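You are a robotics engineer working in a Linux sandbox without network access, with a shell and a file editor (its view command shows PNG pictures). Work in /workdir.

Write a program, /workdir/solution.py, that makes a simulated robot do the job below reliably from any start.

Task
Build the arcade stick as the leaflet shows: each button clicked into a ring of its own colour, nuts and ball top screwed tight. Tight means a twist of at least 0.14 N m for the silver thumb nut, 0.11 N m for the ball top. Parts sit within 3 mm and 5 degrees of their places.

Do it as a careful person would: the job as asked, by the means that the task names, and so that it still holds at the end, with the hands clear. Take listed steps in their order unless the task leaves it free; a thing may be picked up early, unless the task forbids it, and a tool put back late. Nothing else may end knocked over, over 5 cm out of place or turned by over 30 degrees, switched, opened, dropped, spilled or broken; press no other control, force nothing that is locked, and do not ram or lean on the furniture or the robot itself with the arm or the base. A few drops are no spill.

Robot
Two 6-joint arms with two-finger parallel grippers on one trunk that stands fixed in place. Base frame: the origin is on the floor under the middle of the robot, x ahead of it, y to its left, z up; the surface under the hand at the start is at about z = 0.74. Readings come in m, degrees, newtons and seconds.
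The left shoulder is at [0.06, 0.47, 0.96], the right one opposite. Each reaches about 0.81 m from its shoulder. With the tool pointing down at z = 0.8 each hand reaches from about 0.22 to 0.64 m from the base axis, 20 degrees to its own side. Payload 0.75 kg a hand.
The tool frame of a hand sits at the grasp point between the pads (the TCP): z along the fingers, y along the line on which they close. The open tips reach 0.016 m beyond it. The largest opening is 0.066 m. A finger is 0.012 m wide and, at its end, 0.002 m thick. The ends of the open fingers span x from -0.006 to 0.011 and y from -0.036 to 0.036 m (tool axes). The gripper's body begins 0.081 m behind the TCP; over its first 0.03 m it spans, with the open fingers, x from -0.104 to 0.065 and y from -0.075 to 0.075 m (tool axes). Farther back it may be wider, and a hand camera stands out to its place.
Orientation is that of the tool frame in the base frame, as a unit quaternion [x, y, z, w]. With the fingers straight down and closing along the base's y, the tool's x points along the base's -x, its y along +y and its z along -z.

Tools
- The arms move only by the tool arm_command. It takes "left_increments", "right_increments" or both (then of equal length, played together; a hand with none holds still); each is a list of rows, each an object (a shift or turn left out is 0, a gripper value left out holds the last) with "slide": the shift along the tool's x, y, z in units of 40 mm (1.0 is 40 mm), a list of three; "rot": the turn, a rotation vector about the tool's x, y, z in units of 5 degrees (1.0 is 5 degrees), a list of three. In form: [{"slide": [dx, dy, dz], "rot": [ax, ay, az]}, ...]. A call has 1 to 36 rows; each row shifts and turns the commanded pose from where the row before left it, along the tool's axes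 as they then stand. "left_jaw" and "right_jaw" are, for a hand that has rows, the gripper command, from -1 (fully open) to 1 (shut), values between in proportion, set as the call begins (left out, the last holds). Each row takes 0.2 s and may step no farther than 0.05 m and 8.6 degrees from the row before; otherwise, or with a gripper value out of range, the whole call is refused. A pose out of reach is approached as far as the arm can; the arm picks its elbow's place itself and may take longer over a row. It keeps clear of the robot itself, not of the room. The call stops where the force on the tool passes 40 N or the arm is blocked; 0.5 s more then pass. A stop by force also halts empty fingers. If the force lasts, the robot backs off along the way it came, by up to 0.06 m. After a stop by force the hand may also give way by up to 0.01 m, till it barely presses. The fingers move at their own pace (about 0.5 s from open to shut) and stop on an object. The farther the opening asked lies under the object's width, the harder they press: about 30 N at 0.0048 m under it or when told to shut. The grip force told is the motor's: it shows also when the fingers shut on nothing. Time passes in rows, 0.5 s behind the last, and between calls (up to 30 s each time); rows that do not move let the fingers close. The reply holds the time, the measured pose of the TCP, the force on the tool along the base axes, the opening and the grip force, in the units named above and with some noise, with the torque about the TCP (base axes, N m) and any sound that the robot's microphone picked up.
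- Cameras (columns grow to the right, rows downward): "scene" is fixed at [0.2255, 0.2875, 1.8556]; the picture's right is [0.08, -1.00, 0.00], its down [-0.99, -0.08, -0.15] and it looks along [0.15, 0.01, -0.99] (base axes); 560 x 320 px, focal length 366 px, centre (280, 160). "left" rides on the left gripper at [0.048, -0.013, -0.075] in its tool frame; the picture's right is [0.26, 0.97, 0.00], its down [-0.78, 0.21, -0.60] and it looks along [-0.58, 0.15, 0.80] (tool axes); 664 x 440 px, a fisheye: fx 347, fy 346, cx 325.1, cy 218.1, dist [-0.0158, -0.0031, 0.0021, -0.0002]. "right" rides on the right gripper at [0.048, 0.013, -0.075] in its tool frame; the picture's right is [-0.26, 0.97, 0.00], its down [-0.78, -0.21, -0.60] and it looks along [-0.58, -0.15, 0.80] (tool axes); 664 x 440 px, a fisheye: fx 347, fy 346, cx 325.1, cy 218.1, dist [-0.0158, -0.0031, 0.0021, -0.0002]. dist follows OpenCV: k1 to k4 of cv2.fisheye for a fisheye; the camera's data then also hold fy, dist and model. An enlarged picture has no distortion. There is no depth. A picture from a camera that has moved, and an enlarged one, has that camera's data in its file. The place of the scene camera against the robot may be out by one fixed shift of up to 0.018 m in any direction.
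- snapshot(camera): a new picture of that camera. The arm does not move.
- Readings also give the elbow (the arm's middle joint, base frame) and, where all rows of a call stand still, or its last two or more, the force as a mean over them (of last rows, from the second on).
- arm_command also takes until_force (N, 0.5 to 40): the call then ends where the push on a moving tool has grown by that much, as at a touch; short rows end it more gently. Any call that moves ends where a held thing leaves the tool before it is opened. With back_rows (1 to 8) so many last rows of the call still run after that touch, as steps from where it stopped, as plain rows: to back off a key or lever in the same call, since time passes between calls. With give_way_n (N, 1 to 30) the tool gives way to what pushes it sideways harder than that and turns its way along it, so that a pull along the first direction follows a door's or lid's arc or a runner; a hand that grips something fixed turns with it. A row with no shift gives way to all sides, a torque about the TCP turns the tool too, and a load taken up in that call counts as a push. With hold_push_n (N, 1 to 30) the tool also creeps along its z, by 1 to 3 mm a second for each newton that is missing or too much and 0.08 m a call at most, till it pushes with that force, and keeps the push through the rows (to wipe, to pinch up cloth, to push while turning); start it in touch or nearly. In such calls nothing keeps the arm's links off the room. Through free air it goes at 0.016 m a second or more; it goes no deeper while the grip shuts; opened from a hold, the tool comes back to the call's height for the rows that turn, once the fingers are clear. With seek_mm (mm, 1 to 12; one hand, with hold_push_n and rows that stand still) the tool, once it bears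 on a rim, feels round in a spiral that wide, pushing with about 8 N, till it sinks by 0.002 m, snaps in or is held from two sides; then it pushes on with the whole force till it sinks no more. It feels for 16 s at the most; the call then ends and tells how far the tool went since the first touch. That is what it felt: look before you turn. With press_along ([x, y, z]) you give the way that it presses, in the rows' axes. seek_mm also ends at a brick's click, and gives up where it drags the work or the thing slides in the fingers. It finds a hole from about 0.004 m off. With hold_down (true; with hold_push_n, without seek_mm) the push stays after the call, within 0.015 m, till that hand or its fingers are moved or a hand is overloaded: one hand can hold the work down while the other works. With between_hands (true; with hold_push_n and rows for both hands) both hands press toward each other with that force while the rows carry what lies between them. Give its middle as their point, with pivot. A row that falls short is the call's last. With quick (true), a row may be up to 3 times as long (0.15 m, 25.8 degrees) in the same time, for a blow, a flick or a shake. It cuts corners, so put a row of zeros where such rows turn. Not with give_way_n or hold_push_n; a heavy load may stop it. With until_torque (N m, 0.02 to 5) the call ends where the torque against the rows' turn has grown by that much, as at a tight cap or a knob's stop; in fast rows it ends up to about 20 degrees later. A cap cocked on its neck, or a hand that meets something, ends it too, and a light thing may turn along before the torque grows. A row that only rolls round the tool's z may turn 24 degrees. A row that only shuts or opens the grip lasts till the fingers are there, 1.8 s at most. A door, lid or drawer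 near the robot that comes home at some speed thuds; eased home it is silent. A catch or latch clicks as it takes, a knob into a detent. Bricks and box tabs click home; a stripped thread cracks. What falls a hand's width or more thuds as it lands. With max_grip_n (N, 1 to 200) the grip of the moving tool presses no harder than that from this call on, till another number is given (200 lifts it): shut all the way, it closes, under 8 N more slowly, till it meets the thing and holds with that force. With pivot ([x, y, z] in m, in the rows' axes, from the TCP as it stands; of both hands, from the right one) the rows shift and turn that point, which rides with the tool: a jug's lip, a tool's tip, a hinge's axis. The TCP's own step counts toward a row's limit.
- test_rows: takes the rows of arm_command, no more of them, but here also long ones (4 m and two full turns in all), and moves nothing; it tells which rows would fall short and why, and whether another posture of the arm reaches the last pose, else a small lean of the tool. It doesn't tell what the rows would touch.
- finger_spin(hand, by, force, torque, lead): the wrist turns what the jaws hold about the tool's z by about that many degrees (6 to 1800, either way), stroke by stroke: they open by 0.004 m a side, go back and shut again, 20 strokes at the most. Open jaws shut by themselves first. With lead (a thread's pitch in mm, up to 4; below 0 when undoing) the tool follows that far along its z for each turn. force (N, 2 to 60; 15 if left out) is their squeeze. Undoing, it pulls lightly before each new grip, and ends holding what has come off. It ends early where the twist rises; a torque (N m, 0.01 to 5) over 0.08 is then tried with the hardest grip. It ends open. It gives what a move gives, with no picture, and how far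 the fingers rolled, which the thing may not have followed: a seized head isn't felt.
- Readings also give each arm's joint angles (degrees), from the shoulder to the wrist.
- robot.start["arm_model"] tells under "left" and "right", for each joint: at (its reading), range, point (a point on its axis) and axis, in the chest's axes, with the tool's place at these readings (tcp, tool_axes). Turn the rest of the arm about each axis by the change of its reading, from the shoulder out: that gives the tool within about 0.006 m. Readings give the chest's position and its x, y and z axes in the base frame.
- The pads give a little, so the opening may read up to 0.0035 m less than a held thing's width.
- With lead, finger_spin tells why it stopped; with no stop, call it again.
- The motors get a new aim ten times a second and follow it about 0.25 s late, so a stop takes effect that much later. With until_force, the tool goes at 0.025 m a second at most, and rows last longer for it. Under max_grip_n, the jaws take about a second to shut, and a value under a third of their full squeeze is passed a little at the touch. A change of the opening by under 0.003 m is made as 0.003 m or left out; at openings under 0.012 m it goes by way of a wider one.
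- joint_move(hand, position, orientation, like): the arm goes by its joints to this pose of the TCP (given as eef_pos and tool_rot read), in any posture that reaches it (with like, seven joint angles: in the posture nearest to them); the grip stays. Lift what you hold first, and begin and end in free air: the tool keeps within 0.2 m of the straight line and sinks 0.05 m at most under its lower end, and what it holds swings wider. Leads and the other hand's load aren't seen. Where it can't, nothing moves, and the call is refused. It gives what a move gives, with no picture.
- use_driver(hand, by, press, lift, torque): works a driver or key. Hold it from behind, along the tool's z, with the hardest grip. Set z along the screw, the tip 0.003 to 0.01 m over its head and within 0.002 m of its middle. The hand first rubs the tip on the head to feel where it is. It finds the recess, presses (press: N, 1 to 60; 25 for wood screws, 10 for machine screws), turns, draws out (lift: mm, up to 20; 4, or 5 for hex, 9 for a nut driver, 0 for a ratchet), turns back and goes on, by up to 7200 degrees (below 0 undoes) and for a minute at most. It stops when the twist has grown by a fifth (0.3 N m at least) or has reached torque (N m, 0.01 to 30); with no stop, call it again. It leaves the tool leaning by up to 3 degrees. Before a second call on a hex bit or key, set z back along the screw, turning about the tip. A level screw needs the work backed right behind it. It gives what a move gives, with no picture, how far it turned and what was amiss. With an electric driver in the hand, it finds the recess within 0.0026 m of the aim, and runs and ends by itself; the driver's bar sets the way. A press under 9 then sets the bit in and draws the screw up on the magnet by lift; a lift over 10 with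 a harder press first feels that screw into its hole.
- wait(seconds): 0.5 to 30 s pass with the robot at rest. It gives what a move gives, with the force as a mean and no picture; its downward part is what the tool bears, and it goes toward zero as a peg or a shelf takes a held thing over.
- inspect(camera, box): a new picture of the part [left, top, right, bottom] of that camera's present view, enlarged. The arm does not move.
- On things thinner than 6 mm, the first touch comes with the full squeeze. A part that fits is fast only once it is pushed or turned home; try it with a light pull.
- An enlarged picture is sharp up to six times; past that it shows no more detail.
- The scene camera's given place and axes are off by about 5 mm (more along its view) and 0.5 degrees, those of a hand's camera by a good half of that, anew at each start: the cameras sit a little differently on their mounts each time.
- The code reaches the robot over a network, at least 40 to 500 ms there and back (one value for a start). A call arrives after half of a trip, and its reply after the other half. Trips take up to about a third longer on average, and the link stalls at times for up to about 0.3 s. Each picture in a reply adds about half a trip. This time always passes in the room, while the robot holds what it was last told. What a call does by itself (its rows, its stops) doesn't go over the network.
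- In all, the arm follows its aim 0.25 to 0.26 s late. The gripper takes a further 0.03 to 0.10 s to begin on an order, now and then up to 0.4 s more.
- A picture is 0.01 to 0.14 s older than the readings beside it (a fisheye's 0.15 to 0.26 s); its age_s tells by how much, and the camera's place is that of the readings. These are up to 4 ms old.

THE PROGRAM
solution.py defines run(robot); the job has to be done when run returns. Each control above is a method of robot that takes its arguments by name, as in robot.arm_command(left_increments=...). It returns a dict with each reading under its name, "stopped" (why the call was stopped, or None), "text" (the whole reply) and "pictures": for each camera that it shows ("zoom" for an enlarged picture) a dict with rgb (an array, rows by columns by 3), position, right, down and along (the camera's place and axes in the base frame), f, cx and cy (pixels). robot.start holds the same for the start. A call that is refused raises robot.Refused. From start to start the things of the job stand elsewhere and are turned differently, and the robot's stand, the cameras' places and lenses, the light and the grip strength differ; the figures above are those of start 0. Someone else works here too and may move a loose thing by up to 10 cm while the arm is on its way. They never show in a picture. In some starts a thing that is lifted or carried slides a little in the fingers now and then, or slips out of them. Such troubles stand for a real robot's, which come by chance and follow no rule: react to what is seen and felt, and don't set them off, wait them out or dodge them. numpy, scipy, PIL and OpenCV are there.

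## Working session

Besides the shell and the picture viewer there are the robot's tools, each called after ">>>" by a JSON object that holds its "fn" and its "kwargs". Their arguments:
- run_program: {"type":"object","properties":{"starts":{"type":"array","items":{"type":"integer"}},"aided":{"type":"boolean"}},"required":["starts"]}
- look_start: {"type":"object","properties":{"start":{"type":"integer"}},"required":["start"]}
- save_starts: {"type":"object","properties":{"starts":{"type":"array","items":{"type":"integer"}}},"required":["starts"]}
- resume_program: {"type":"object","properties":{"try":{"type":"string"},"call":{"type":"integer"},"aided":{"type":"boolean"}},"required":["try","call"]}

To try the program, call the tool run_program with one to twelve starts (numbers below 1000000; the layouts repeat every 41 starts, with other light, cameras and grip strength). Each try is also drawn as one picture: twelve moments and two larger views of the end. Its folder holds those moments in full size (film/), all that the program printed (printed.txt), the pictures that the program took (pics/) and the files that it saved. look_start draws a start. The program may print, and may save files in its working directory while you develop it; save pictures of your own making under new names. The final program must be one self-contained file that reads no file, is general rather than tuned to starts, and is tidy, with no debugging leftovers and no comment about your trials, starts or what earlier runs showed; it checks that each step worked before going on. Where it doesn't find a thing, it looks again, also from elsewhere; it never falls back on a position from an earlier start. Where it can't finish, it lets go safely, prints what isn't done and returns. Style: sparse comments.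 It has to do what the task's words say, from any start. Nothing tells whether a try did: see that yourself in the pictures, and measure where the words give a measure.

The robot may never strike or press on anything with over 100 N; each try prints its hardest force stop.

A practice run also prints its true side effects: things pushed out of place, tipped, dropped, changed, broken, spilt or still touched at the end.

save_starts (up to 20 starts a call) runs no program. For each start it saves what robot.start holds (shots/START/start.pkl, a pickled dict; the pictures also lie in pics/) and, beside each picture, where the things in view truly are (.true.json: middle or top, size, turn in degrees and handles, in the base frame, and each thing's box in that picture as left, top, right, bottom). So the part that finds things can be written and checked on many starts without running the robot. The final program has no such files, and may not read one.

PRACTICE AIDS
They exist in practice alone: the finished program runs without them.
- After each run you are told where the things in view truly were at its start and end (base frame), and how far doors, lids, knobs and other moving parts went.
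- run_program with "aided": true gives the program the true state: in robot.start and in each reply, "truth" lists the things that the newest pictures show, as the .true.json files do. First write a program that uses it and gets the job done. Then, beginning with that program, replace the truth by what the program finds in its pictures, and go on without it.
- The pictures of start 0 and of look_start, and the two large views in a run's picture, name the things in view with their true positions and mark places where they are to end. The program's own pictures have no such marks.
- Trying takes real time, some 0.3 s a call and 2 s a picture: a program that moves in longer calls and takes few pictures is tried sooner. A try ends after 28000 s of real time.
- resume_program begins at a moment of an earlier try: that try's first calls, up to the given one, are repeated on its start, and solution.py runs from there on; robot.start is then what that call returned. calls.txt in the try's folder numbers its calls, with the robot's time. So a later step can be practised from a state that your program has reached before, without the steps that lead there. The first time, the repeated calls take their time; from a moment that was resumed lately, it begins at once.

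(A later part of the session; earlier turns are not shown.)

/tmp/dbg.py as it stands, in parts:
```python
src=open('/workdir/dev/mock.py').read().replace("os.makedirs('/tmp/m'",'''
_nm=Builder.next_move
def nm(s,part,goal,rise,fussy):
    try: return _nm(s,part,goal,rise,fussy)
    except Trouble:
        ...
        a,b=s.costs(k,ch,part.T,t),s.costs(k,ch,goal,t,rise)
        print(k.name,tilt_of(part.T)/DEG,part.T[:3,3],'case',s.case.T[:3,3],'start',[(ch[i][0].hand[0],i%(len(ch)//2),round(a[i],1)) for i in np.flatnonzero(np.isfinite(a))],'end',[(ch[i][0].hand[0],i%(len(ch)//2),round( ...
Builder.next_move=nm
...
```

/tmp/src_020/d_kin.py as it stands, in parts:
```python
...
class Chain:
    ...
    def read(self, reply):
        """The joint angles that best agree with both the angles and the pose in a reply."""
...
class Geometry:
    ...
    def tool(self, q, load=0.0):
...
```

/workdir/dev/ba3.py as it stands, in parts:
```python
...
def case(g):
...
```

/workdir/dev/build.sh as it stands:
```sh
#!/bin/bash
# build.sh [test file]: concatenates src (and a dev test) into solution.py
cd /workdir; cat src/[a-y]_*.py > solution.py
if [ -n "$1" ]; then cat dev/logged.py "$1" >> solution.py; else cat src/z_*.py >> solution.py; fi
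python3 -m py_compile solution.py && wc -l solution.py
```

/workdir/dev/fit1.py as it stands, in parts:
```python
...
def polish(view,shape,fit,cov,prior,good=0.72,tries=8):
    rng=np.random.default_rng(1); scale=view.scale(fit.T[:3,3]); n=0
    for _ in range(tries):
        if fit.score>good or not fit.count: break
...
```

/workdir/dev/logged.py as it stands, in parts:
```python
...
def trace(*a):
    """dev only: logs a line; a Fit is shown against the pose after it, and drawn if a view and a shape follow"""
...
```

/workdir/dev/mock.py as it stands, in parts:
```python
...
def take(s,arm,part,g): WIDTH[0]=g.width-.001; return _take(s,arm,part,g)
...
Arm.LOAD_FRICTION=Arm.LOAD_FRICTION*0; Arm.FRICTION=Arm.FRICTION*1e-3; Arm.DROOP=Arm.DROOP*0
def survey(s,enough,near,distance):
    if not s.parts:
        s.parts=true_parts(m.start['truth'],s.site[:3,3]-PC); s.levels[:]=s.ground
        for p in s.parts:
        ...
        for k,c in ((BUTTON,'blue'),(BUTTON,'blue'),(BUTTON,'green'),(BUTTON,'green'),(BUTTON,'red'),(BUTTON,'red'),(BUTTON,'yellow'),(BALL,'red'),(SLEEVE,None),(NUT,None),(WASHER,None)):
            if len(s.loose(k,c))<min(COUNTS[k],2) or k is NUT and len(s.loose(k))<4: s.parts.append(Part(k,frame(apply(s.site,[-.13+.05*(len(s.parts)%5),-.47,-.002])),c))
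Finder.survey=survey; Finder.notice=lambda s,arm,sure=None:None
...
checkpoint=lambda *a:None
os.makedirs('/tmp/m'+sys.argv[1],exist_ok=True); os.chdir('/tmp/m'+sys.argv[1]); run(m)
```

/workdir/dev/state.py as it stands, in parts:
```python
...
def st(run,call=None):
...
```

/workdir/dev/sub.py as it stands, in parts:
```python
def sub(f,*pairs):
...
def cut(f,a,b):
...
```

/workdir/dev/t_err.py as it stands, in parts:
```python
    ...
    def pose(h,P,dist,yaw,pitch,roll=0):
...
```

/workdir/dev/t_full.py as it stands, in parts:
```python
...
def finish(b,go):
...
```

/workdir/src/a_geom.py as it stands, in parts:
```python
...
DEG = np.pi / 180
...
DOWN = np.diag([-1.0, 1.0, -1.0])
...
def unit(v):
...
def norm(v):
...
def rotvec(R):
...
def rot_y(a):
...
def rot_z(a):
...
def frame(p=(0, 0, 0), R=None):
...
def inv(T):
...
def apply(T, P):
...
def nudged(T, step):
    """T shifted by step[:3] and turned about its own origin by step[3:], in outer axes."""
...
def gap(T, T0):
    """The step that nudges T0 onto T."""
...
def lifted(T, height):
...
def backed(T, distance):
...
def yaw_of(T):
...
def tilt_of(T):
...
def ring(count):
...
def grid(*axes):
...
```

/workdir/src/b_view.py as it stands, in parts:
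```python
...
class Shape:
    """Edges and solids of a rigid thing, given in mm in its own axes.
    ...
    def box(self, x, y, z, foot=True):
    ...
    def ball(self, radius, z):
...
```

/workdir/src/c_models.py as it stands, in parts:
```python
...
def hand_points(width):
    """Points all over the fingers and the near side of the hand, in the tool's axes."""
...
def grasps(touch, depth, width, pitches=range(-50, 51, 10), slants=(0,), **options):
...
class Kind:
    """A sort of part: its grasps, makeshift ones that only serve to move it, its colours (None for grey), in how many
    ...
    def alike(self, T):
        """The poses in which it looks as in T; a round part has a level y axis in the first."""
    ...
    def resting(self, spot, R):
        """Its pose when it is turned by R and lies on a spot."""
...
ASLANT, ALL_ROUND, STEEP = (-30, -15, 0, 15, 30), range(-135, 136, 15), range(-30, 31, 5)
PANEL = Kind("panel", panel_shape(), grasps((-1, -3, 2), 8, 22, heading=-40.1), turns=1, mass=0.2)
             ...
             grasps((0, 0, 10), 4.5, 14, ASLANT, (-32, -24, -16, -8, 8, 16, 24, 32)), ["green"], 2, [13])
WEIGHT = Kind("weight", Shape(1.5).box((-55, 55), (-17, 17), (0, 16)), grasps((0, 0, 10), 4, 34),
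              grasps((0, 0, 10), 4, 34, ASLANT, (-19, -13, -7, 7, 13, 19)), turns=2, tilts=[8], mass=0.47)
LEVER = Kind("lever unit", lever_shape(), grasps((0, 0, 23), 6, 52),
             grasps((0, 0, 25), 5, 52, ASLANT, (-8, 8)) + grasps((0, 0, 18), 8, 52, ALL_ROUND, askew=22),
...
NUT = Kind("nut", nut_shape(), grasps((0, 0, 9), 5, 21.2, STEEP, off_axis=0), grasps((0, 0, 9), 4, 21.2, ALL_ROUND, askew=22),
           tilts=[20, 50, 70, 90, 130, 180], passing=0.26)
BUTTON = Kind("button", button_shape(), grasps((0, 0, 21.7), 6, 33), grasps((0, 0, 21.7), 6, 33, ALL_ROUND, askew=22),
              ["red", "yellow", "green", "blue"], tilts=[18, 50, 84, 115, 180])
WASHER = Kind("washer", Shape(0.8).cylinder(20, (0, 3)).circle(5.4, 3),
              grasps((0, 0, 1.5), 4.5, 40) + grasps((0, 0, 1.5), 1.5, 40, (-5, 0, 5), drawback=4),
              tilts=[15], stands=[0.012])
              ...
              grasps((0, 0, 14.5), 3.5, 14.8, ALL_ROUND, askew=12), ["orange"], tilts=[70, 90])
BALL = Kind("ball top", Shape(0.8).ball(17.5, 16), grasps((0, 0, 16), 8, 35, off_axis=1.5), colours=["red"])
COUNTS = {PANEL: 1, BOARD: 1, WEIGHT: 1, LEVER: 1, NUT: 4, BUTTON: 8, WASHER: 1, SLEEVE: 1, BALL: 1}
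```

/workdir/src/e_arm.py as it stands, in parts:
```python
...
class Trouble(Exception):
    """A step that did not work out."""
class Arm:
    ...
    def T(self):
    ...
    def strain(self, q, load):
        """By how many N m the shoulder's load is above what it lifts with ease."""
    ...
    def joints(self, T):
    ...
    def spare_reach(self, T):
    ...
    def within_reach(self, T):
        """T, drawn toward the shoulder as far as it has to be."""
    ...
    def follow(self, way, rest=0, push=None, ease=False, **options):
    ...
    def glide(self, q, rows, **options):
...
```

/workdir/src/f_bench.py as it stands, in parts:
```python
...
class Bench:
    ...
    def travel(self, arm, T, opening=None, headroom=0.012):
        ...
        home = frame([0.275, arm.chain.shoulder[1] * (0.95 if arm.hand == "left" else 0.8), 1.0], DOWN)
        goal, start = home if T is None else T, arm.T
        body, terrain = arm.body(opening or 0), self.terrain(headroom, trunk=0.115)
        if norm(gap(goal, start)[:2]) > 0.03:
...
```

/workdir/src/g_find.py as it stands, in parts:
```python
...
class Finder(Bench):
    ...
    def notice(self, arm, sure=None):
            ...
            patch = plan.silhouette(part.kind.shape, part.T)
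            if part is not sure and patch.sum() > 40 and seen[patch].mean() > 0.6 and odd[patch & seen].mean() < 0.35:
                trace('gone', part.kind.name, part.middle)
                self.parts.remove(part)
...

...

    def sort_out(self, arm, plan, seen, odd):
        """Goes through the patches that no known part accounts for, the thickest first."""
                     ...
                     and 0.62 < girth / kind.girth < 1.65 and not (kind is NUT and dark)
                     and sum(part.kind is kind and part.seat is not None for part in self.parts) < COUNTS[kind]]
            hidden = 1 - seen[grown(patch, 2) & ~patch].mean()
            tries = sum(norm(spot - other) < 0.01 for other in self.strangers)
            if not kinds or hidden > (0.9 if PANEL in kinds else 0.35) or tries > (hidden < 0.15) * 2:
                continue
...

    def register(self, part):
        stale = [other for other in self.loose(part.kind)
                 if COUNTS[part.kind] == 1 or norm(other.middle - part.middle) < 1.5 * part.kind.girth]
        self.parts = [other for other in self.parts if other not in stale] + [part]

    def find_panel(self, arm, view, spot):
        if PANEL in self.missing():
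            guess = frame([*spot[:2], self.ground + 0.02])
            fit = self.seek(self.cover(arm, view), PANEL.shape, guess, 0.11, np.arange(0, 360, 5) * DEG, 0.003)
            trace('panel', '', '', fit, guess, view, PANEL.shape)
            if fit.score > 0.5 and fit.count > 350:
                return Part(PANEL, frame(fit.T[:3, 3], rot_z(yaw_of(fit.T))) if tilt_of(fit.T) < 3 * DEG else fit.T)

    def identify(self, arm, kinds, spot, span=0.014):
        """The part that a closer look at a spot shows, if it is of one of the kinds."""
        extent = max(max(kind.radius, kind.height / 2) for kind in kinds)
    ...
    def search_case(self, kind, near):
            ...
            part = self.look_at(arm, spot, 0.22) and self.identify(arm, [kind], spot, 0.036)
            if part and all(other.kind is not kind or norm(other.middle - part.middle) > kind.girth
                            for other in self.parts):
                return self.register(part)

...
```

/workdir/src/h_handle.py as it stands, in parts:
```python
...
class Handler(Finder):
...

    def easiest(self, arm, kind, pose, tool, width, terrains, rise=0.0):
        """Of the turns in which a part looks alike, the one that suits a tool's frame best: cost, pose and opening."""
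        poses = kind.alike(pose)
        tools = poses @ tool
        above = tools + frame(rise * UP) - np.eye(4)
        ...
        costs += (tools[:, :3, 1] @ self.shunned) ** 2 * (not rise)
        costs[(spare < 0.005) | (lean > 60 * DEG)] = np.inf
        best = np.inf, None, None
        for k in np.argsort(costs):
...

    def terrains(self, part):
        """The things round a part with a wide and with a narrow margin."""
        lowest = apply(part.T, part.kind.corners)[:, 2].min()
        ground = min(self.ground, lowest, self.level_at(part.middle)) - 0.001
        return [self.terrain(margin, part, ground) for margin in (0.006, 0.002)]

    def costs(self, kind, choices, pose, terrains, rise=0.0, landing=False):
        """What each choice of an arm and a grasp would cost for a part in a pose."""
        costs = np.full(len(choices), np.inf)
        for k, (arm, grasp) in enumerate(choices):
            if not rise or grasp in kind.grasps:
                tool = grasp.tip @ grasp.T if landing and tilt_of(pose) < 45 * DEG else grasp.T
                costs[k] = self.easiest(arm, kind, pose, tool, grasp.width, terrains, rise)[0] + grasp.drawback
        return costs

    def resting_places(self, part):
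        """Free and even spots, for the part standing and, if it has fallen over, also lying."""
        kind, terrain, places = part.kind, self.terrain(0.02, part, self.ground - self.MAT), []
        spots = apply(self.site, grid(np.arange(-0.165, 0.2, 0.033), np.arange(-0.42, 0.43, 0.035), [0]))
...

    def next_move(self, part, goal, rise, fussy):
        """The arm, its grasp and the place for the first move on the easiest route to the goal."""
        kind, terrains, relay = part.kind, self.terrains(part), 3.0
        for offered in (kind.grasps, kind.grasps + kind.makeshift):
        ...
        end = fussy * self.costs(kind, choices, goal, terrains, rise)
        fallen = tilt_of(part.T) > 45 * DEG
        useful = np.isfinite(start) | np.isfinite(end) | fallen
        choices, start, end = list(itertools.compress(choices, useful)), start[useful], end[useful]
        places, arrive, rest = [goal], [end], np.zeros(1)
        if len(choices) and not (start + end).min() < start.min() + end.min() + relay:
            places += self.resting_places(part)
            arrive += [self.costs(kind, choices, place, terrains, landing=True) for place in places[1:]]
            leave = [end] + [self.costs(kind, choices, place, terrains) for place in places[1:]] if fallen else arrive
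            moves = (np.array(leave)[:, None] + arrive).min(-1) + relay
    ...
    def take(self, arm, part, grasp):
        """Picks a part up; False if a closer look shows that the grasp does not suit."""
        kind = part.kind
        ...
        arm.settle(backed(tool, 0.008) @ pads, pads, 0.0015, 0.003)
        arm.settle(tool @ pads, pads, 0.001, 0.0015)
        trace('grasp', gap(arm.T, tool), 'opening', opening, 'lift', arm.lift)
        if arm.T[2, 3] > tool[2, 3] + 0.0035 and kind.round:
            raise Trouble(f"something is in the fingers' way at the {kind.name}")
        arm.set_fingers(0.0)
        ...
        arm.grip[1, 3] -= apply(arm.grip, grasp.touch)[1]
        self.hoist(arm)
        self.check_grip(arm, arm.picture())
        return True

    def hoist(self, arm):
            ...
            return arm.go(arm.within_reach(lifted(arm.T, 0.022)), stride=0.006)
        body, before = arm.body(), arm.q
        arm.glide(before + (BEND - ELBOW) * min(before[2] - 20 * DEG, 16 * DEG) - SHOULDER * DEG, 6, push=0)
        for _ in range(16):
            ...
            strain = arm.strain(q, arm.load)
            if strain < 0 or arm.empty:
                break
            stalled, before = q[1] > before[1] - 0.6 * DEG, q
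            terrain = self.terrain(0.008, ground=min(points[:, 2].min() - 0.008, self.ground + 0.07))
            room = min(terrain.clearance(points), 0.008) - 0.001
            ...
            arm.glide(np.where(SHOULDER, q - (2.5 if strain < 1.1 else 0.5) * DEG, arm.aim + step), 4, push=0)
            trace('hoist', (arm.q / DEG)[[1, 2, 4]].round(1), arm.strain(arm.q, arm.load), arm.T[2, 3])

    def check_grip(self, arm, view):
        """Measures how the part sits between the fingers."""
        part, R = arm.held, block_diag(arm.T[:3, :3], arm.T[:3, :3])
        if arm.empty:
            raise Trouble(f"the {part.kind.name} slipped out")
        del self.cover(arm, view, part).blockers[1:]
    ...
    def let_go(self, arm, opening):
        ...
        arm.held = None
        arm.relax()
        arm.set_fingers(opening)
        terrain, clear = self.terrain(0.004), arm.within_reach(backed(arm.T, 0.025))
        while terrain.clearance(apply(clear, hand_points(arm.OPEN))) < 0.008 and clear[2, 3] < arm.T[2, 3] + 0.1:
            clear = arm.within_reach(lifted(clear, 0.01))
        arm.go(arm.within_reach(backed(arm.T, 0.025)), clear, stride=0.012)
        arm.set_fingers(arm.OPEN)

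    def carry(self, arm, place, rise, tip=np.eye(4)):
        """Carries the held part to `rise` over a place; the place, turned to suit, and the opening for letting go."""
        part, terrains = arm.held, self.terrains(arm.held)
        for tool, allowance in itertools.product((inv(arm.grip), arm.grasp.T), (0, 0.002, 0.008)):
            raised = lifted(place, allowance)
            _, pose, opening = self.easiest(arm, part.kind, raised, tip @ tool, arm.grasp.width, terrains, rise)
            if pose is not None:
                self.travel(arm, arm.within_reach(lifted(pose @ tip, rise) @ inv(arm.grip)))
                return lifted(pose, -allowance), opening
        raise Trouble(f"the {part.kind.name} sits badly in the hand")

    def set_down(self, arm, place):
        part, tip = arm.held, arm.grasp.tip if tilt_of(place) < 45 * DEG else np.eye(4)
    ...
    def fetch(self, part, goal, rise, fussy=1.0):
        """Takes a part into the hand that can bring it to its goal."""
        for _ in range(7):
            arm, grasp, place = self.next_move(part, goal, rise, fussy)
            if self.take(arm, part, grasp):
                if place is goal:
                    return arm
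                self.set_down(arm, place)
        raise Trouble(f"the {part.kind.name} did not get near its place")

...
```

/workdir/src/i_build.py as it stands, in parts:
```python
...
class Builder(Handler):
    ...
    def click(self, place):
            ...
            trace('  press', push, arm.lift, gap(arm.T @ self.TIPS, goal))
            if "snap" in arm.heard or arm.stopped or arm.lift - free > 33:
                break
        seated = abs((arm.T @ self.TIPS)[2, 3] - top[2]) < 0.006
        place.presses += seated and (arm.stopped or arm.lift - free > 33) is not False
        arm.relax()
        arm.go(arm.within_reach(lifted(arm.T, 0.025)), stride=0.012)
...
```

```bash
cd /workdir; cat dev/sub.py; cp -r src /tmp/src_023; python3 - <<'E'
exec(open('/workdir/dev/sub.py').read())
sub('c_',
('''WEIGHT = Kind("weight", Shape(1.5).box((-55, 55), (-17, 17), (0, 16)), grasps((0, 0, 10), 4, 34),
              grasps((0, 0, 10), 4, 34, ASLANT, (-19, -13, -7, 7, 13, 19)), turns=2, tilts=[8], mass=0.47)''',
'''WEIGHT = Kind("weight", Shape(1.5).box((-55, 55), (-17, 17), (0, 16)), grasps((0, 0, 10), 4, 34),
              [grasp for x in (0, 38) for grasp in grasps((x, 0, 10), 4, 34, ASLANT, range(-18, 19, 6), drawback=x / 12)],
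              turns=2, tilts=[8], mass=0.47)'''),
('''BALL = Kind("ball top", Shape(0.8).ball(17.5, 16), grasps((0, 0, 16), 8, 35, off_axis=1.5), colours=["red"])''',
'''BALL = Kind("ball top", Shape(0.8).ball(17.1, 17), grasps((0, 0, 17), 8, 34.2, off_axis=1.5), colours=["red"],
            passing=0.5)'''))
sub('f_',
('''        goal, start = home if T is None else T, arm.T
''','''        goal, start = home if T is None else arm.within_reach(T), arm.T
        opening = None if arm.held else opening
'''))
sub('g_',
('''            if part is not sure and patch.sum() > 40 and seen[patch].mean() > 0.6 and odd[patch & seen].mean() < 0.35:
''','''            faded = patch.sum() > 40 and seen[patch].mean() > 0.6 and odd[patch & seen].mean() < 0.35
            if faded and part is not sure and self.measure(arm, part, span=0.006).score < part.kind.passing:
'''),
('''            tries = sum(norm(spot - other) < 0.01 for other in self.strangers)
''','''            if PANEL in self.missing() and not colour and not dark and girth > 0.012 and hidden > 0.1:
                kinds = [PANEL]
            tries = sum(norm(spot - other) < 0.01 for other in self.strangers)
'''),
('''        stale = [other for other in self.loose(part.kind)
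                 if COUNTS[part.kind] == 1 or norm(other.middle - part.middle) < 1.5 * part.kind.girth]
        self.parts = [other for other in self.parts if other not in stale] + [part]
''','''        """Adds a part to the list, in place of what it shows to be out of date."""
        kind = part.kind
        for other in self.loose():
            offset = apply(inv(part.T), other.middle)[:2]
            same = other.kind is kind and (COUNTS[kind] == 1 or norm(other.middle - part.middle) < 1.5 * kind.girth)
            if same or not kind.round and np.all(np.abs(offset) < kind.corners[:, :2].max(0)):
                self.parts.remove(other)
        self.parts.append(part)
'''),
('''        if PANEL in self.missing():
            guess = frame([*spot[:2], self.ground + 0.02])
            fit = self.seek(self.cover(arm, view), PANEL.shape, guess, 0.11, np.arange(0, 360, 5) * DEG, 0.003)
            trace('panel', '', '', fit, guess, view, PANEL.shape)
            if fit.score > 0.5 and fit.count > 350:
                return Part(PANEL, frame(fit.T[:3, 3], rot_z(yaw_of(fit.T))) if tilt_of(fit.T) < 3 * DEG else fit.T)
''','''        guess = frame([*spot[:2], self.ground + 0.02])
        fit = self.seek(self.cover(arm, view), PANEL.shape, guess, 0.15, np.arange(0, 360, 5) * DEG, 0.003)
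        trace('panel', '', '', fit, guess, view, PANEL.shape)
        if fit.score > 0.28 and fit.count > 300:
            fit = self.measure(arm, Part(PANEL, fit.T), 2 * DEG)
            if fit.score > 0.45 and fit.count > 300:
                return Part(PANEL, frame(fit.T[:3, 3], rot_z(yaw_of(fit.T))) if tilt_of(fit.T) < 3 * DEG else fit.T)
'''),
('''                     and sum(part.kind is kind and part.seat is not None for part in self.parts) < COUNTS[kind]]
''','''                     and sum(part.kind is kind and part.seat is not None for part in self.parts) < COUNTS[kind]
                     and (kind is not PANEL or PANEL in self.missing())]
'''),
('''            if part and all(other.kind is not kind or norm(other.middle - part.middle) > kind.girth
                            for other in self.parts):
''','''            if part and all(norm((other.middle - part.middle)[:2]) > 0.014 for other in self.parts
                            if other.kind.round or other.kind is kind):
'''),
('''    def sort_out(self, arm, plan, seen, odd):''','''    def vacate(self, part):
        """Maps the ground that a part and its shadow have covered."""
        level, reach = self.level_at(part.middle), np.arange(-1, 1, 0.02) * (part.kind.radius + 0.02)
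        if apply(part.T, part.kind.corners)[:, 2].min() < level + 0.006:
            cells = Terrain.index(part.middle + grid(reach, reach, [0]))
            self.levels[cells] = np.nan_to_num(self.levels[cells], nan=level)

    def sort_out(self, arm, plan, seen, odd):'''))
sub('h_',
('''    def easiest(self, arm, kind, pose, tool, width, terrains, rise=0.0):
        """Of the turns in which a part looks alike, the one that suits a tool's frame best: cost, pose and opening."""
        poses = kind.alike(pose)
''','''    def easiest(self, arm, kind, pose, tool, width, terrains, rise=0.0, give=0.0):
        """Of the turns in which a part looks alike, the one that suits a tool's frame best: cost, pose and opening.
        The fingers may reach by `give` under the ground."""
        poses, floor = kind.alike(pose), min(self.ground, apply(pose, kind.corners)[:, 2].min()) - 0.001 - give
'''),
('''        costs[(spare < 0.005) | (lean > 60 * DEG)] = np.inf
''','''        lowest = tools[:, 2, 3] + (tools[:, 2, :3] @ hand_points(width + 0.007).T).min(1)
        costs[(spare < 0.005) | (lean > 60 * DEG) | (lowest < floor)] = np.inf
'''),
('''        lowest = apply(part.T, part.kind.corners)[:, 2].min()
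        ground = min(self.ground, lowest, self.level_at(part.middle)) - 0.001
        return [self.terrain(margin, part, ground) for margin in (0.006, 0.002)]
''','''        return [self.terrain(margin, part, self.ground - 0.03) for margin in (0.006, 0.002)]
'''),
('''        costs = np.full(len(choices), np.inf)
''','''        costs, give = np.full(len(choices), np.inf), 0.006 * (landing and bool(kind.stands))
'''),
('''terrains, rise)[0] + grasp.drawback''','''terrains, rise, give)[0] + grasp.drawback'''),
('''    def next_move(self, part, goal, rise, fussy):
        """The arm, its grasp and the place for the first move on the easiest route to the goal."""
''','''    def next_move(self, part, goal, rise, fussy, drag):
        """The arm, its grasp and the place for the first move on the easiest route to the goal; no place for a drag."""
'''),
('''        fallen = tilt_of(part.T) > 45 * DEG
        useful = np.isfinite(start) | np.isfinite(end) | fallen
''','''        if kind is WEIGHT and np.isfinite(start).any() and (drag or not np.isfinite(start + end).any()):
            trace('route drag', (rotvec(choices[start.argmin()][1].T[:3, :3] @ DOWN) / DEG).round(), choices[start.argmin()][1].touch, part.T[:3, 3].round(3), start.min())
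            return *choices[start.argmin()], None
        uneven = tilt_of(part.T) > 45 * DEG or bool(kind.stands)
        useful = np.isfinite(start) | np.isfinite(end) | uneven
'''),
('''        if len(choices) and not (start + end).min() < start.min() + end.min() + relay:
''','''        if len(choices) and kind is not WEIGHT and not (start + end).min() < start.min() + end.min() + relay:
'''),
('''for place in places[1:]] if fallen else arrive''','''for place in places[1:]] if uneven else arrive'''),
('''        """Picks a part up; False if a closer look shows that the grasp does not suit."""''','''        """Takes hold of a part; False if a closer look shows that the grasp does not suit."""'''),
('''        arm.settle(tool @ pads, pads, 0.001, 0.0015)
''','''        arm.settle(tool @ pads, pads, 0.001, 0.0015)
        if kind is WASHER and pose[2, 3] < self.ground + 0.005:
            arm.press(lifted(tool, -0.001), 3)
'''),
('''        self.hoist(arm)
        self.check_grip(arm, arm.picture())
        return True
''','''        self.vacate(part)
        return True

    def drag(self, arm):
        """Slides a heavy part over the mat toward the shoulder, round whatever is in the way, and lets it go."""
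        body, terrain, path = arm.body(), self.terrain(0.014, ground=self.ground - 0.03), [arm.T]

        def cost(T):
            points = apply(T, body)
            clashes = np.sum(points[:, 2] < terrain.heights[Terrain.index(points)])
            return max(norm((T[:3, 3] - arm.chain.shoulder)[:2]), 0.5) + 0.002 * np.sqrt(clashes) + 0.02 * (clashes > 0)

        for _ in range(40):
            steps = [nudged(path[-1], np.r_[0.01 * way, 0, 0, turn * DEG]) for turn in (0, -4, 4) for way in ring(24)]
            steps = [T for T in sorted(steps, key=cost) if cost(T) < cost(path[-1]) - 0.0005]
            path += itertools.islice((T for T in steps if arm.geometry.joints(T, spare=0.003) is not None), 1)
            if not steps:
                break
        trace('drag', len(path), path[0][:3, 3].round(3), path[-1][:3, 3].round(3), cost(path[0]), cost(path[-1]))
        arm.follow([arm.joints(T) for T in path[1:]] or [arm.q], 2, push=2)
        trace('dragged', gap(arm.T, path[-1]), arm.width)
        self.let_go(arm, arm.grasp.width + 0.01)
'''),
('''        body, before = arm.body(), arm.q
''','''        body, before, trail = arm.body(), arm.q, [arm.q]
'''),
('''            if strain < 0 or arm.empty:
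                break
''','''            if strain < 0 or arm.empty:
                return
            trail.append(q)
'''),
('''arm.strain(arm.q, arm.load), arm.T[2, 3])
''','''arm.strain(arm.q, arm.load), arm.T[2, 3])
        if strain > 0.9:
            for q in trail[::-1]:
                arm.glide(q, 6, push=0)
            self.let_go(arm, arm.grasp.width + 0.01)
            raise Trouble("the shoulder cannot lift the load from there")
'''),
('''arm.grasp.width, terrains, rise)
            if pose is not None:''','''arm.grasp.width, terrains, rise, allowance)
            if pose is not None:'''),
('''        for _ in range(7):
            arm, grasp, place = self.next_move(part, goal, rise, fussy)
            if self.take(arm, part, grasp):
                if place is goal:
                    return arm
                self.set_down(arm, place)
''','''        drag = min(norm((part.middle - arm.chain.shoulder)[:2]) for arm in self.arms) > 0.545
        for _ in range(7):
            arm, grasp, place = self.next_move(part, goal, rise, fussy, drag)
            if not self.take(arm, part, grasp):
                continue
            if place is None:
                self.drag(arm)
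                drag = False
                continue
            self.hoist(arm)
            self.check_grip(arm, arm.picture())
            if place is goal:
                return arm
            self.set_down(arm, place)
'''))
sub('i_',
('''        arm.relax()
        if self.on_case(arm.T[:3, 3]):
            low = apply(arm.T, arm.body())[:, 2].min()
            arm.go(arm.within_reach(lifted(arm.T, max(self.ground + 0.105 - low, 0.002))), stride=0.008)
        else:
            self.hoist(arm)
        self.put_away(arm)
''','''        arm.relax()
        with contextlib.suppress(Trouble):
            if self.on_case(arm.T[:3, 3]):
                low = apply(arm.T, arm.body())[:, 2].min()
                arm.go(arm.within_reach(lifted(arm.T, max(self.ground + 0.105 - low, 0.002))), stride=0.008)
            else:
                self.hoist(arm)
            self.put_away(arm)
        if arm.held:
            self.lower_here(arm)

    def lower_here(self, arm):
        """Lowers the held part straight down till it bears on something, and lets it go."""
        free = arm.lift
        for _ in range(40):
            arm.follow(arm.way([arm.within_reach(lifted(arm.geometry.tool(arm.aim, arm.load), -0.008))]), push=0)
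            if arm.lift - free > 6 or arm.stopped:
                break
        self.let_go(arm, min(arm.width + 0.008, arm.OPEN))
'''),
('''            if "snap" in arm.heard or arm.stopped or arm.lift - free > 33:
                break
        seated = abs((arm.T @ self.TIPS)[2, 3] - top[2]) < 0.006
        place.presses += seated and (arm.stopped or arm.lift - free > 33) is not False
''','''            firm = arm.stopped or arm.lift - free > 33
            if "snap" in arm.heard or firm:
                break
        if firm and abs((arm.T @ self.TIPS)[2, 3] - top[2]) < 0.006:
            place.presses += 1
'''))
sub('h_',('''        arm.relax()
        arm.set_fingers(opening)
''','''        arm.relax()
        arm.set_fingers(opening)
'''))
E
python3 - <<'E'
s=open('/workdir/dev/mock.py').read()
s=s.replace("s.levels[:]=s.ground","s.levels[:]=s.ground-.008; cx,cy=np.meshgrid(np.arange(-.15,.18,.001),np.arange(-.44,.44,.001)); s.levels[Terrain.index(s.site[:3,3]+np.stack([cx,cy,0*cx],-1))]=s.ground")
s=s.replace("s.parts.append(Part(k,frame(apply(s.site,[-.13+.05*(len(s.parts)%5),-.47,-.002])),c))","s.parts.append(Part(k,frame(next(p for p in (apply(s.site,[rng.uniform(-.14,.17),rng.uniform(-.43,-.17),-.002]) for _ in range(999)) if all(norm((p-o.middle)[:2])>.05 for o in s.parts))),c))")
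s=s.replace("def survey(s,enough","rng=np.random.default_rng(1)\ndef survey(s,enough")
open('/workdir/dev/mock.py','w').write(s)
E
sed -i 's/def nm(s,part,goal,rise,fussy):/def nm(s,part,goal,rise,fussy,drag):/; s/return _nm(s,part,goal,rise,fussy)/return _nm(s,part,goal,rise,fussy,drag)/; s/round(a\[i\],1)/round(float(a[i]),1)/; s/round(b\[i\],1)/round(float(b[i]),1)/; s/i%(len(ch)\/\/2)/int(i%(len(ch)\/\/2))/g' /tmp/dbg.py
dev/build.sh dev/t_full.py; time (for n in 18 12 6 1 8 13 19 14; do echo $n; done | xargs -P2 -I{} sh -c 'python3 /tmp/dbg.py {} > /tmp/dbg{}.txt 2>&1'); for n in 18 12 6 1 8 13 19 14; do echo "$n: $(cut -c1-300 /tmp/dbg$n.txt)"; grep -h "drag " /tmp/m$n/log.txt | cut -c1-120; done
```

```text
def sub(f,*pairs):
    f='/workdir/src/'+[x for x in __import__('os').listdir('/workdir/src') if x.startswith(f)][0]; s=open(f).read()
    for a,b in pairs:
        assert a in s,(f,a)
        s=s.replace(a,b)
    open(f,'w').write(s)
def cut(f,a,b):
    s=open('/workdir/src/'+[x for x in __import__('os').listdir('/workdir/src') if x.startswith(f)][0]).read(); i=s.index(a); return s[i:s.index(b,i)]
2203 solution.py
18: weight 0.0 [0.6094 0.2517 0.7468] case [0.4904 0.2777 0.7488] start [] end [('l', 4, 3.9), ('l', 5, 1.0), ('l', 6, 3.9)] 10
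12: washer 0.0 [ 0.5704 -0.1206  0.7594] case [0.4404 0.0794 0.7499] start [('r', 1, 3.3), ('r', 2, 2.5), ('r', 3, 1.7), ('r', 4, 1.4), ('r', 6, 3.1), ('r', 7, 2.7), ('r', 8, 3.2), ('r', 9, 4.0)] end [('l', 1, 3.4), ('l', 2, 2.5), ('l', 3, 1.7), ('l', 4, 0.8), ('l', 5, 0.0), ('l', 6, 0.8), ('l', 7, 1.7)
  60   67s route drag [ 0. 20.  0.] [0.   0.   0.01] [0.595 0.113 0.748] 6.761
  66   75s drag 22 [0.589 0.12  0.764] [0.534 0.317 0.764] 0.6595 0.5
6: done 19/19 []
real 38 s, sim 1433 s
  60   72s route drag [ 0. 20.  0.] [0.   0.   0.01] [0.602 0.099 0.75 ] 6.844
  66   81s drag 8 [0.599 0.105 0.772] [0.585 0.169 0.772] 0.6507 0.6054
1: done 19/19 []
real 32 s, sim 1202 s
  60   68s route drag [0. 0. 0.] [0.   0.   0.01] [0.587 0.217 0.75 ] 3.056
  66   76s drag 24 [0.59  0.218 0.775] [0.576 0.443 0.775] 0.6111 0.5164
8: done 19/19 []
real 35 s, sim 1348 s
  60   72s route drag [-12.   0.   0.] [0.     0.     0.0118] [0.545 0.088 0.75 ] 4.095
  66   81s drag 22 [0.545 0.092 0.774] [0.527 0.296 0.774] 0.615 0.5
13: washer 0.0 [ 0.5722 -0.1228  0.7572] case [0.4422 0.0772 0.7477] start [('r', 1, 3.3), ('r', 2, 2.5), ('r', 3, 1.7), ('r', 4, 1.6), ('r', 6, 3.3), ('r', 7, 2.8), ('r', 8, 3.2), ('r', 9, 4.5)] end [('l', 1, 3.4), ('l', 2, 2.5), ('l', 3, 1.7), ('l', 4, 0.8), ('l', 5, 0.0), ('l', 6, 0.8), ('l', 7, 1.7)
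  76   90s route drag [ 0. 20.  0.] [0.   0.   0.01] [0.578 0.13  0.746] 5.606
  82   99s drag 15 [0.577 0.137 0.766] [0.548 0.264 0.766] 0.6393 0.5294
19: done 19/19 []
real 38 s, sim 1422 s
  60   70s route drag [  0. -20.   0.] [0.   0.   0.01] [0.603 0.193 0.747] 4.476
  66   78s drag 24 [0.603 0.195 0.769] [0.554 0.405 0.769] 0.6085 0.5
14: washer 0.0 [ 0.5705 -0.1205  0.7593] case [0.4405 0.0795 0.7498] start [('r', 1, 3.3), ('r', 2, 2.5), ('r', 3, 1.7), ('r', 4, 1.5), ('r', 6, 3.2), ('r', 7, 2.7), ('r', 8, 3.2), ('r', 9, 4.5)] end [('l', 1, 3.4), ('l', 2, 2.5), ('l', 3, 1.7), ('l', 4, 0.8), ('l', 5, 0.0), ('l', 6, 0.8), ('l', 7, 1.7)
  60   68s route drag [6. 0. 0.] [0.     0.     0.0109] [0.591 0.189 0.748] 3.824
  66   76s drag 11 [0.587 0.188 0.767] [0.547 0.274 0.767] 0.5981 0.525
real	1m59.739s
user	3m49.221s
sys	0m2.087s
```

```bash
cd /workdir; python3 - <<'E'
exec(open('/workdir/dev/sub.py').read())
sub('c_',
('''[grasp for x in (0, 38) for grasp in grasps((x, 0, 10), 4, 34, ASLANT, range(-18, 19, 6), drawback=x / 12)],
              turns=2''','''grasps((0, 0, 10), 4, 34, ASLANT, (-18, -12, -6, 6, 12, 18))
              + grasps((42, 0, 12), 2.5, 34, (-20, 0, 20), range(-16, 17, 4), drawback=3), turns=2'''))
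old=cut('h_','        body, terrain, path = arm.body(), self.terrain(0.014','        trace(\'drag\'')
sub('h_',(old,'''        body, terrain, path = arm.body(), self.terrain(0.012, ground=self.ground - 0.03), [arm.T]

        def clashes(T):
            points = apply(T, body)
            return np.sum(points[:, 2] < terrain.heights[Terrain.index(points)])

        def cost(T):
            return max(norm((T[:3, 3] - arm.chain.shoulder)[:2]), 0.5) + 0.004 * np.sqrt(clashes(T))

        for _ in range(4):
            options = [path]
            for way in ring(48):
                ahead = path
                for _ in range(25):
                    T = nudged(ahead[-1], np.r_[0.01 * way, 0, 0, 0])
                    if clashes(T) > clashes(ahead[-1]) or arm.spare_reach(T) < 0.003:
                        break
                    ahead = ahead + [T]
                    options.append(ahead)
            path = min(options, key=lambda option: cost(option[-1]) + 0.001 * len(option))
'''))
old=cut('h_','        kind, terrain, places = part.kind, self.terrain(0.02','    def next_move')
sub('h_',(old,'''        kind, terrain, places = part.kind, self.terrain(0.014, part, self.ground - self.MAT), []
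        spots = apply(self.site, grid(np.arange(-0.18, 0.2, 0.008), np.arange(-0.43, 0.43, 0.012), [0]))
        spots[:, 2] = self.levels[Terrain.index(spots)]
        spots = spots[terrain.heights[Terrain.index(spots)] < spots[:, 2] + 0.003]
        standing = [rot_z(turn * DEG) for turn in range(0, 180, 180 if kind.round else 45)]
        lying = [rot_z(turn * DEG) @ rot_y(90 * DEG) for turn in range(0, 360, 45) if tilt_of(part.T) > 45 * DEG]
        for turns, (y, count) in itertools.product((standing, lying), ((0, 24), (0.4, 12), (-0.4, 12))):
            for R in turns:
                points = apply(kind.resting(np.zeros(3), R), kind.points[::3])
                margin, left = 0.007 * unit(points * [1, 1, 0] + 1e-9), spots
                for _ in range(-(-count // len(turns))):
                    left = left[np.argsort(np.linalg.norm(left[:, :2] - [0.3, y], axis=1))]
                    for k, spot in enumerate(left):
                        even = np.abs(self.levels[Terrain.index(spot + points + margin)] - spot[2]) < 0.002
                        if even.mean() > 0.95 and terrain.clearance(spot + points) > -0.003:
                            places.append(kind.resting(spot, R))
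                            left = left[k:][np.linalg.norm(left[k:] - spot, axis=1) > 0.03]
                            break
        return places

'''))
E
dev/build.sh dev/t_full.py; time (for n in 18 12 6 13; do echo $n; done | xargs -P2 -I{} sh -c 'python3 /tmp/dbg.py {} > /tmp/dbg{}.txt 2>&1'); for n in 18 12 6 13; do echo "$n: $(cut -c1-200 /tmp/dbg$n.txt)"; grep -h "drag \|route w" /tmp/m$n/log.txt | cut -c1-120; done; python3 - <<'E'
exec(open('/workdir/dev/state.py').read())
b=st('023_start3',558); import time
for p in b.loose()[:4]:
    t=time.time(); R=b.resting_places(p); print(p.kind.name,len(R),round(time.time()-t,2))
p=b.loose(BUTTON)[0]; p.T=p.T@frame(R=rot_y(1.5)); t=time.time(); print(len(b.resting_places(p)),time.time()-t)
E
```

```text
2212 solution.py
18: weight 0.0 [0.6094 0.2517 0.7468] case [0.4904 0.2777 0.7488] start [] end [('l', 4, 3.9), ('l', 5, 1.0), ('l', 6, 3.9)] 41
12: done 19/19 []
real 29 s, sim 1325 s
  60   67s route drag [ 0. 20.  0.] [0.   0.   0.01] [0.595 0.113 0.748] 6.761
  66   75s drag 26 [0.589 0.12  0.764] [0.543 0.339 0.764] 0.6435 0.5005
  71   86s route weight left [0. 0. 0.] [0.547 0.334 0.743] [0.407 0.04  0.754] 5.768
 863 1021s route washer right [  0. -10.   0.] [ 0.57  -0.121  0.759] [0.26  0.106 0.74 ] relay 49 13.27
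 879 1043s route washer left [0. 0. 0.] [0.26  0.106 0.74 ] [0.441 0.157 0.81 ] 8
6: done 19/19 []
real 41 s, sim 1426 s
  60   72s route drag [ 0. 20.  0.] [0.   0.   0.01] [0.602 0.099 0.75 ] 6.844
  66   81s drag 8 [0.599 0.105 0.772] [0.586 0.173 0.772] 0.6507 0.6041
  71   89s route weight left [  0. -10.   0.] [0.589 0.167 0.751] [0.408 0.14  0.756] 6.886
 936 1119s route washer right [  0. -30.   0.] [ 0.572 -0.021  0.761] [ 0.323 -0.033  0.75 ] relay 49 16.01
 953 1144s route washer left [0. 0. 0.] [ 0.323 -0.033  0.75 ] [0.443 0.257 0.812] 8
13: done 19/19 []
real 37 s, sim 1389 s
  76   92s route drag [ 0. 20.  0.] [0.   0.   0.01] [0.578 0.13  0.746] 5.606
  82  101s drag 20 [0.577 0.137 0.766] [0.546 0.269 0.766] 0.621 0.5259
  87  111s route weight left [0. 0. 0.] [0.547 0.263 0.745] [0.409 0.037 0.752] 6.757
 914 1085s route washer right [  0. -10.   0.] [ 0.572 -0.123  0.757] [0.262 0.103 0.738] relay 49 13.47
 930 1107s route washer left [0. 0. 0.] [0.262 0.103 0.738] [0.442 0.155 0.808] 8
washer 48 0.04
button 48 0.04
button 48 0.04
nut 48 0.03
104 0.14250421524047852
real	1m7.325s
user	1m58.555s
sys	0m0.929s
```

```bash
cd /workdir; cat > /tmp/dbg3.py <<'E'
src=open('/workdir/dev/mock.py').read().replace("os.makedirs('/tmp/m'",'''
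_d=Builder.drag
def dr(s,arm):
    body,t=arm.body(),s.terrain(0.012, ground=s.ground - 0.03)
    print('case',s.case.T[:3,3],'tool',arm.T.round(2),file=sys.stderr)
    for d in ((0,0),(-.013,.07),(-.013,.09),(0,.09),(0,.15),(-.02,.15)):
        T=nudged(arm.T,np.r_[d,0,0,0,0]); P=apply(T,body); c=P[:,2]<t.heights[Terrain.index(P)]; print(d,c.sum(),arm.spare_reach(T).round(3),body[c][:2].round(3),P[c][:2].round(3),t.heights[Terrain.index(P[c][:2])],file=sys.stderr)
    os._exit(0)
Builder.drag=dr
_nm=Builder.next_move
def nm(s,part,*a):
    try: return _nm(s,part,*a)
    except Trouble:
        arm=s.arms[0]; t=s.terrains(part)[1]; print(yaw_of(part.T)/DEG,file=sys.stderr)
        for g in WEIGHT.makeshift[30:]:
            for P in WEIGHT.alike(part.T):
                T=P@g.T; B=hand_points(.041); W=apply(T,B); c=W[:,2]-t.heights[Terrain.index(W)]; sp=min(arm.spare_reach(T),arm.spare_reach(backed(T,.02)))
                if sp>-.003: print((rotvec(g.T[:3,:3]@DOWN)/DEG).round(),'spare %.3f clear %.3f low %.4f'%(sp,c.min(),W[:,2].min()-part.T[2,3]),B[c.argmin()],W[c.argmin()].round(3),file=sys.stderr)
        os._exit(0)
Builder.next_move=nm
os.makedirs('/tmp/m\'''')
exec(src)
E
python3 /tmp/dbg3.py 6 2>&1 | cut -c1-200; python3 /tmp/dbg3.py 18 2>&1 | cut -c1-200
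```

```text
case [0.4417 0.1793 0.7516] tool [[ 0.39 -0.91  0.15  0.6 ]
 [-0.85 -0.42 -0.32  0.11]
 [ 0.36 -0.   -0.93  0.77]
 [ 0.    0.    0.    1.  ]]
(0, 0) 0 0.018 [] [] []
(-0.013, 0.07) 1 0.062 [[-0.104  0.015 -0.081]] [[0.519 0.283 0.81 ]] [0.8166]
(-0.013, 0.09) 4 0.07 [[-0.104  0.015 -0.081]
 [-0.104  0.03  -0.081]] [[0.519 0.303 0.81 ]
 [0.505 0.297 0.81 ]] [0.8166 0.8166]
(0, 0.09) 3 0.058 [[-0.104  0.03  -0.081]
 [-0.104  0.045 -0.081]] [[0.518 0.297 0.81 ]
 [0.505 0.291 0.81 ]] [0.8166 0.8166]
(0, 0.15) 0 0.077 [] [] []
(-0.02, 0.15) 3 0.096 [[-0.016  0.036 -0.025]
 [-0.019  0.04  -0.033]] [[0.536 0.262 0.789]
 [0.531 0.265 0.796]] [0.8016 0.8016]
96.0
[-16. -20.   3.] spare 0.048 clear -0.033 low 0.0039 [ 0.0073  0.0308 -0.003 ] [0.573 0.28  0.766]
[-12. -20.   2.] spare 0.036 clear -0.029 low 0.0048 [ 0.0021  0.0308 -0.003 ] [0.572 0.285 0.769]
[ -8. -20.   1.] spare 0.023 clear -0.026 low 0.0057 [-0.003   0.0308 -0.003 ] [0.572 0.29  0.773]
[ -8. -20.   1.] spare 0.002 clear 0.003 low 0.0057 [ 0.09  -0.036 -0.058] [0.572 0.313 0.802]
[ -4. -20.   1.] spare 0.010 clear -0.024 low 0.0066 [ 0.0138  0.0339 -0.01  ] [0.572 0.271 0.775]
[ -4. -20.   1.] spare 0.014 clear -0.006 low 0.0066 [ 0.019  -0.0403 -0.025 ] [0.573 0.234 0.793]
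[  0. -20.   0.] spare 0.027 clear -0.009 low 0.0076 [ 0.019  -0.0403 -0.025 ] [0.571 0.234 0.789]
[  4. -20.  -1.] spare 0.040 clear -0.012 low 0.0066 [ 0.019  -0.0403 -0.025 ] [0.569 0.234 0.787]
[  8. -20.  -1.] spare 0.052 clear -0.020 low 0.0057 [ 0.0152 -0.037  -0.017 ] [0.572 0.228 0.779]
[ 12. -20.  -2.] spare 0.065 clear -0.022 low 0.0048 [ 0.0152 -0.037  -0.017 ] [0.57  0.228 0.777]
[ 16. -20.  -3.] spare 0.077 clear -0.024 low 0.0039 [ 0.0152 -0.037  -0.017 ] [0.569 0.228 0.774]
[-16.   0.   0.] spare 0.087 clear -0.030 low 0.0057 [-0.0082  0.0308 -0.003 ] [0.57  0.3   0.769]
[-12.   0.   0.] spare 0.074 clear -0.029 low 0.0066 [-0.0082  0.0308 -0.003 ] [0.57  0.301 0.77 ]
[-8.  0.  0.] spare 0.061 clear -0.027 low 0.0076 [-0.0082  0.0308 -0.003 ] [0.571 0.301 0.772]
[-4.  0.  0.] spare 0.047 clear -0.025 low 0.0085 [-0.0082  0.0308 -0.003 ] [0.572 0.301 0.774]
[0. 0. 0.] spare 0.033 clear -0.017 low 0.0095 [-0.0106  0.0339 -0.01  ] [0.57  0.303 0.782]
[4. 0. 0.] spare 0.018 clear -0.014 low 0.0085 [-0.0106  0.0339 -0.01  ] [0.572 0.303 0.785]
[4. 0. 0.] spare 0.005 clear -0.004 low 0.0085 [-0.0072 -0.0403 -0.025 ] [0.572 0.196 0.795]
[8. 0. 0.] spare 0.003 clear -0.003 low 0.0076 [-0.0131  0.037  -0.017 ] [0.571 0.306 0.795]
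[8. 0. 0.] spare 0.017 clear -0.014 low 0.0076 [ 0.0081 -0.037  -0.017 ] [0.573 0.211 0.785]
[12.  0.  0.] spare 0.029 clear -0.016 low 0.0066 [-0.006 -0.037 -0.017] [0.572 0.197 0.783]
[16.  0.  0.] spare 0.041 clear -0.019 low 0.0057 [-0.0131 -0.037  -0.017 ] [0.572 0.19  0.78 ]
[-16.  20.  -3.] spare 0.111 clear -0.035 low 0.0046 [-0.0082  0.0308 -0.003 ] [0.571 0.306 0.764]
[-12.  20.  -2.] spare 0.099 clear -0.033 low 0.0055 [-0.0082  0.0308 -0.003 ] [0.571 0.306 0.766]
[-8. 20. -1.] spare 0.085 clear -0.031 low 0.0064 [-0.0082  0.0308 -0.003 ] [0.571 0.306 0.767]
[-4. 20. -1.] spare 0.072 clear -0.030 low 0.0073 [-0.0082  0.0308 -0.003 ] [0.572 0.306 0.769]
[ 0. 20.  0.] spare 0.059 clear -0.028 low 0.0083 [-0.0082  0.0308 -0.003 ] [0.573 0.306 0.771]
[ 4. 20.  1.] spare 0.046 clear -0.019 low 0.0073 [-0.0106  0.0339 -0.01  ] [0.57  0.31  0.779]
[ 8. 20.  1.] spare 0.031 clear -0.017 low 0.0064 [-0.0106  0.0339 -0.01  ] [0.572 0.31  0.782]
[12. 20.  2.] spare 0.017 clear -0.008 low 0.0055 [-0.0131  0.037  -0.017 ] [0.571 0.315 0.791]
[16. 20.  3.] spare 0.003 clear 0.002 low 0.0046 [-0.016   0.0403 -0.025 ] [0.571 0.321 0.801]
```

```bash
cd /workdir; python3 - <<'E'
exec(open('/workdir/dev/sub.py').read())
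sub('c_',('(-20, 0, 20), range(-16, 17, 4)','(-32, -20, 0, 20, 32), range(-16, 17, 4)'))
sub('h_',('''        body, terrain, path = arm.body(), self.terrain(0.012, ground=self.ground - 0.03), [arm.T]

        def clashes(T):
''','''        body, path = arm.body(), [arm.T]
        roomy, tight = (self.terrain(margin, ground=self.ground - 0.03) for margin in (0.014, 0.005))

        def clashes(T, terrain):
'''),('np.sqrt(clashes(T))','np.sqrt(clashes(T, roomy))'),('clashes(T) > clashes(ahead[-1])','clashes(T, tight) > clashes(ahead[-1], tight)'))
E
dev/build.sh dev/t_full.py; time (for n in 18 6; do echo $n; done | xargs -P2 -I{} sh -c 'python3 /tmp/dbg.py {} > /tmp/dbg{}.txt 2>&1'); for n in 18 6; do echo "$n: $(cut -c1-200 /tmp/dbg$n.txt)"; grep -h "drag \|route w\|hoist" /tmp/m$n/log.txt | cut -c1-120; done
cat > dev/t_part.py <<'E'
exec(open('/workdir/dev/t_full.py').read())
_put=Builder.put_in
_offer=Builder.offer
def offer(s,arm,seat,entry,pose):
    if arm.held.kind is BALL and not LOG.extra.get('seen'):
        LOG.extra['seen']=1
        for _ in range(1): v=arm.picture(apply(arm.T@arm.grip,[0,0,.0]),0.1)
    return _offer(s,arm,seat,entry,pose)
Builder.offer=offer
def test(robot):
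    b=Builder(robot); b.places=[p for p in b.places if p.kind not in (NUT,BUTTON)]; finish(b,b.build)
E
dev/build.sh dev/t_part.py
```

```text
2213 solution.py
18: weight 0.0 [0.6094 0.2517 0.7468] case [0.4904 0.2777 0.7488] start [] end [('l', 4, 3.9), ('l', 5, 1.0), ('l', 6, 3.9)] 41
6: done 19/19 []
real 33 s, sim 1443 s
  60   72s route drag [ 0. 20.  0.] [0.   0.   0.01] [0.602 0.099 0.75 ] 6.844
  66   81s drag 9 [0.599 0.105 0.772] [0.582 0.183 0.772] 0.6507 0.6039
  71   89s route weight left [0. 0. 0.] [0.585 0.177 0.752] [0.408 0.14  0.756] 6.395
  79   99s hoist [65.3 18.  98.6] 2.049 0.8715
  80  100s hoist [ 64.8  18.  110.6] 1.668 0.8822
  81  102s hoist [ 64.3  18.  122.6] 1.304 0.9007
  82  103s hoist [ 63.8  22.  122.6] 1.222 0.8906
  83  104s hoist [ 63.3  26.  122.6] 1.122 0.8811
  84  106s hoist [ 62.8  26.  122.6] 1.116 0.8853
  85  107s hoist [ 62.3  26.  122.6] 1.109 0.8896
  86  109s hoist [ 61.8  26.  122.6] 1.1 0.8938
  87  110s hoist [ 61.3  30.  122.6] 0.9892 0.8846
  88  111s hoist [ 58.8  30.  122.6] 0.9434 0.9055
  89  113s hoist [ 56.3  36.  120.6] 0.7738 0.9023
  90  114s hoist [ 53.8  42.  118.6] 0.5708 0.899
  91  116s hoist [ 51.3  46.  118.6] 0.3618 0.9061
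  92  117s hoist [ 48.8  52.  116.6] 0.1045 0.9026
  93  118s hoist [ 46.3  58.  114.6] -0.1849 0.8992
 944 1136s route washer right [  0. -30.   0.] [ 0.572 -0.021  0.761] [ 0.323 -0.033  0.75 ] relay 49 16.01
 961 1161s route washer left [0. 0. 0.] [ 0.323 -0.033  0.75 ] [0.443 0.257 0.812] 8
2208 solution.py
real	0m33.680s
user	0m47.296s
sys	0m0.465s
```

```bash
cd /workdir; dev/build.sh dev/t_full.py; sed -i 's/if sp>-.003: print(/if sp>-.003 and c.min()>-.008: print(np.degrees(arm.geometry.joints(T)).round() if sp>0 else 0,t.clearance(apply(backed(T,.025),B)).__round__(3),/' /tmp/dbg3.py; sed -i 's/for d in ((0,0),(-.013,.07),(-.013,.09),(0,.09),(0,.15),(-.02,.15)):/for d in ((0,0),(0,.06),(0,.09),(0,.11),(0,.13),(.01,.11),(.02,.11)):/; s/s.terrain(0.012, ground/s.terrain(0.005, ground/' /tmp/dbg3.py; python3 /tmp/dbg3.py 18 2>&1 | cut -c1-200;  python3 /tmp/dbg3.py 6 2>&1 | tr -d '\n' | sed 's/(/\n(/g' | cut -c1-200
```

```text
2213 solution.py
96.0
done 1/19 []
solution.py", line 2200, in fill
  File "solution.py", line 1934, in fill
  File "solution.py", line 2025, in put_in
  File "solution.py", line 1804, in fetch
  File "<string>", line 73, in nm
TypeError: loop of ufunc does not support argument 0 of type NoneType which has no callable degrees method

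real 6 s, sim 71 s
case [0.4417 0.1793 0.7516] tool [[ 0.39 -0.91  0.15  0.6 ] [-0.85 -0.42 -0.32  0.11] [ 0.36 -0.   -0.93  0.77] [ 0.    0.    0.    1.  ]]
(0, 0) 0 0.018 [] [] []
(0, 0.06) 0 0.046 [] [] []
(0, 0.09) 1 0.058 [[-0.104  0.045 -0.081]] [[0.505 0.291 0.81 ]] [0.8166]
(0, 0.11) 1 0.065 [[-0.092  0.045 -0.081]] [[0.51  0.3   0.815]] [0.8166]
(0, 0.13) 0 0.071 [] [] []
(0.01, 0.11) 1 0.056 [[-0.092  0.06  -0.081]] [[0.506 0.294 0.815]] [0.8166]
(0.02, 0.11) 1 0.046 [[-0.092  0.06  -0.081]] [[0.516 0.294 0.815]] [0.8166]
```

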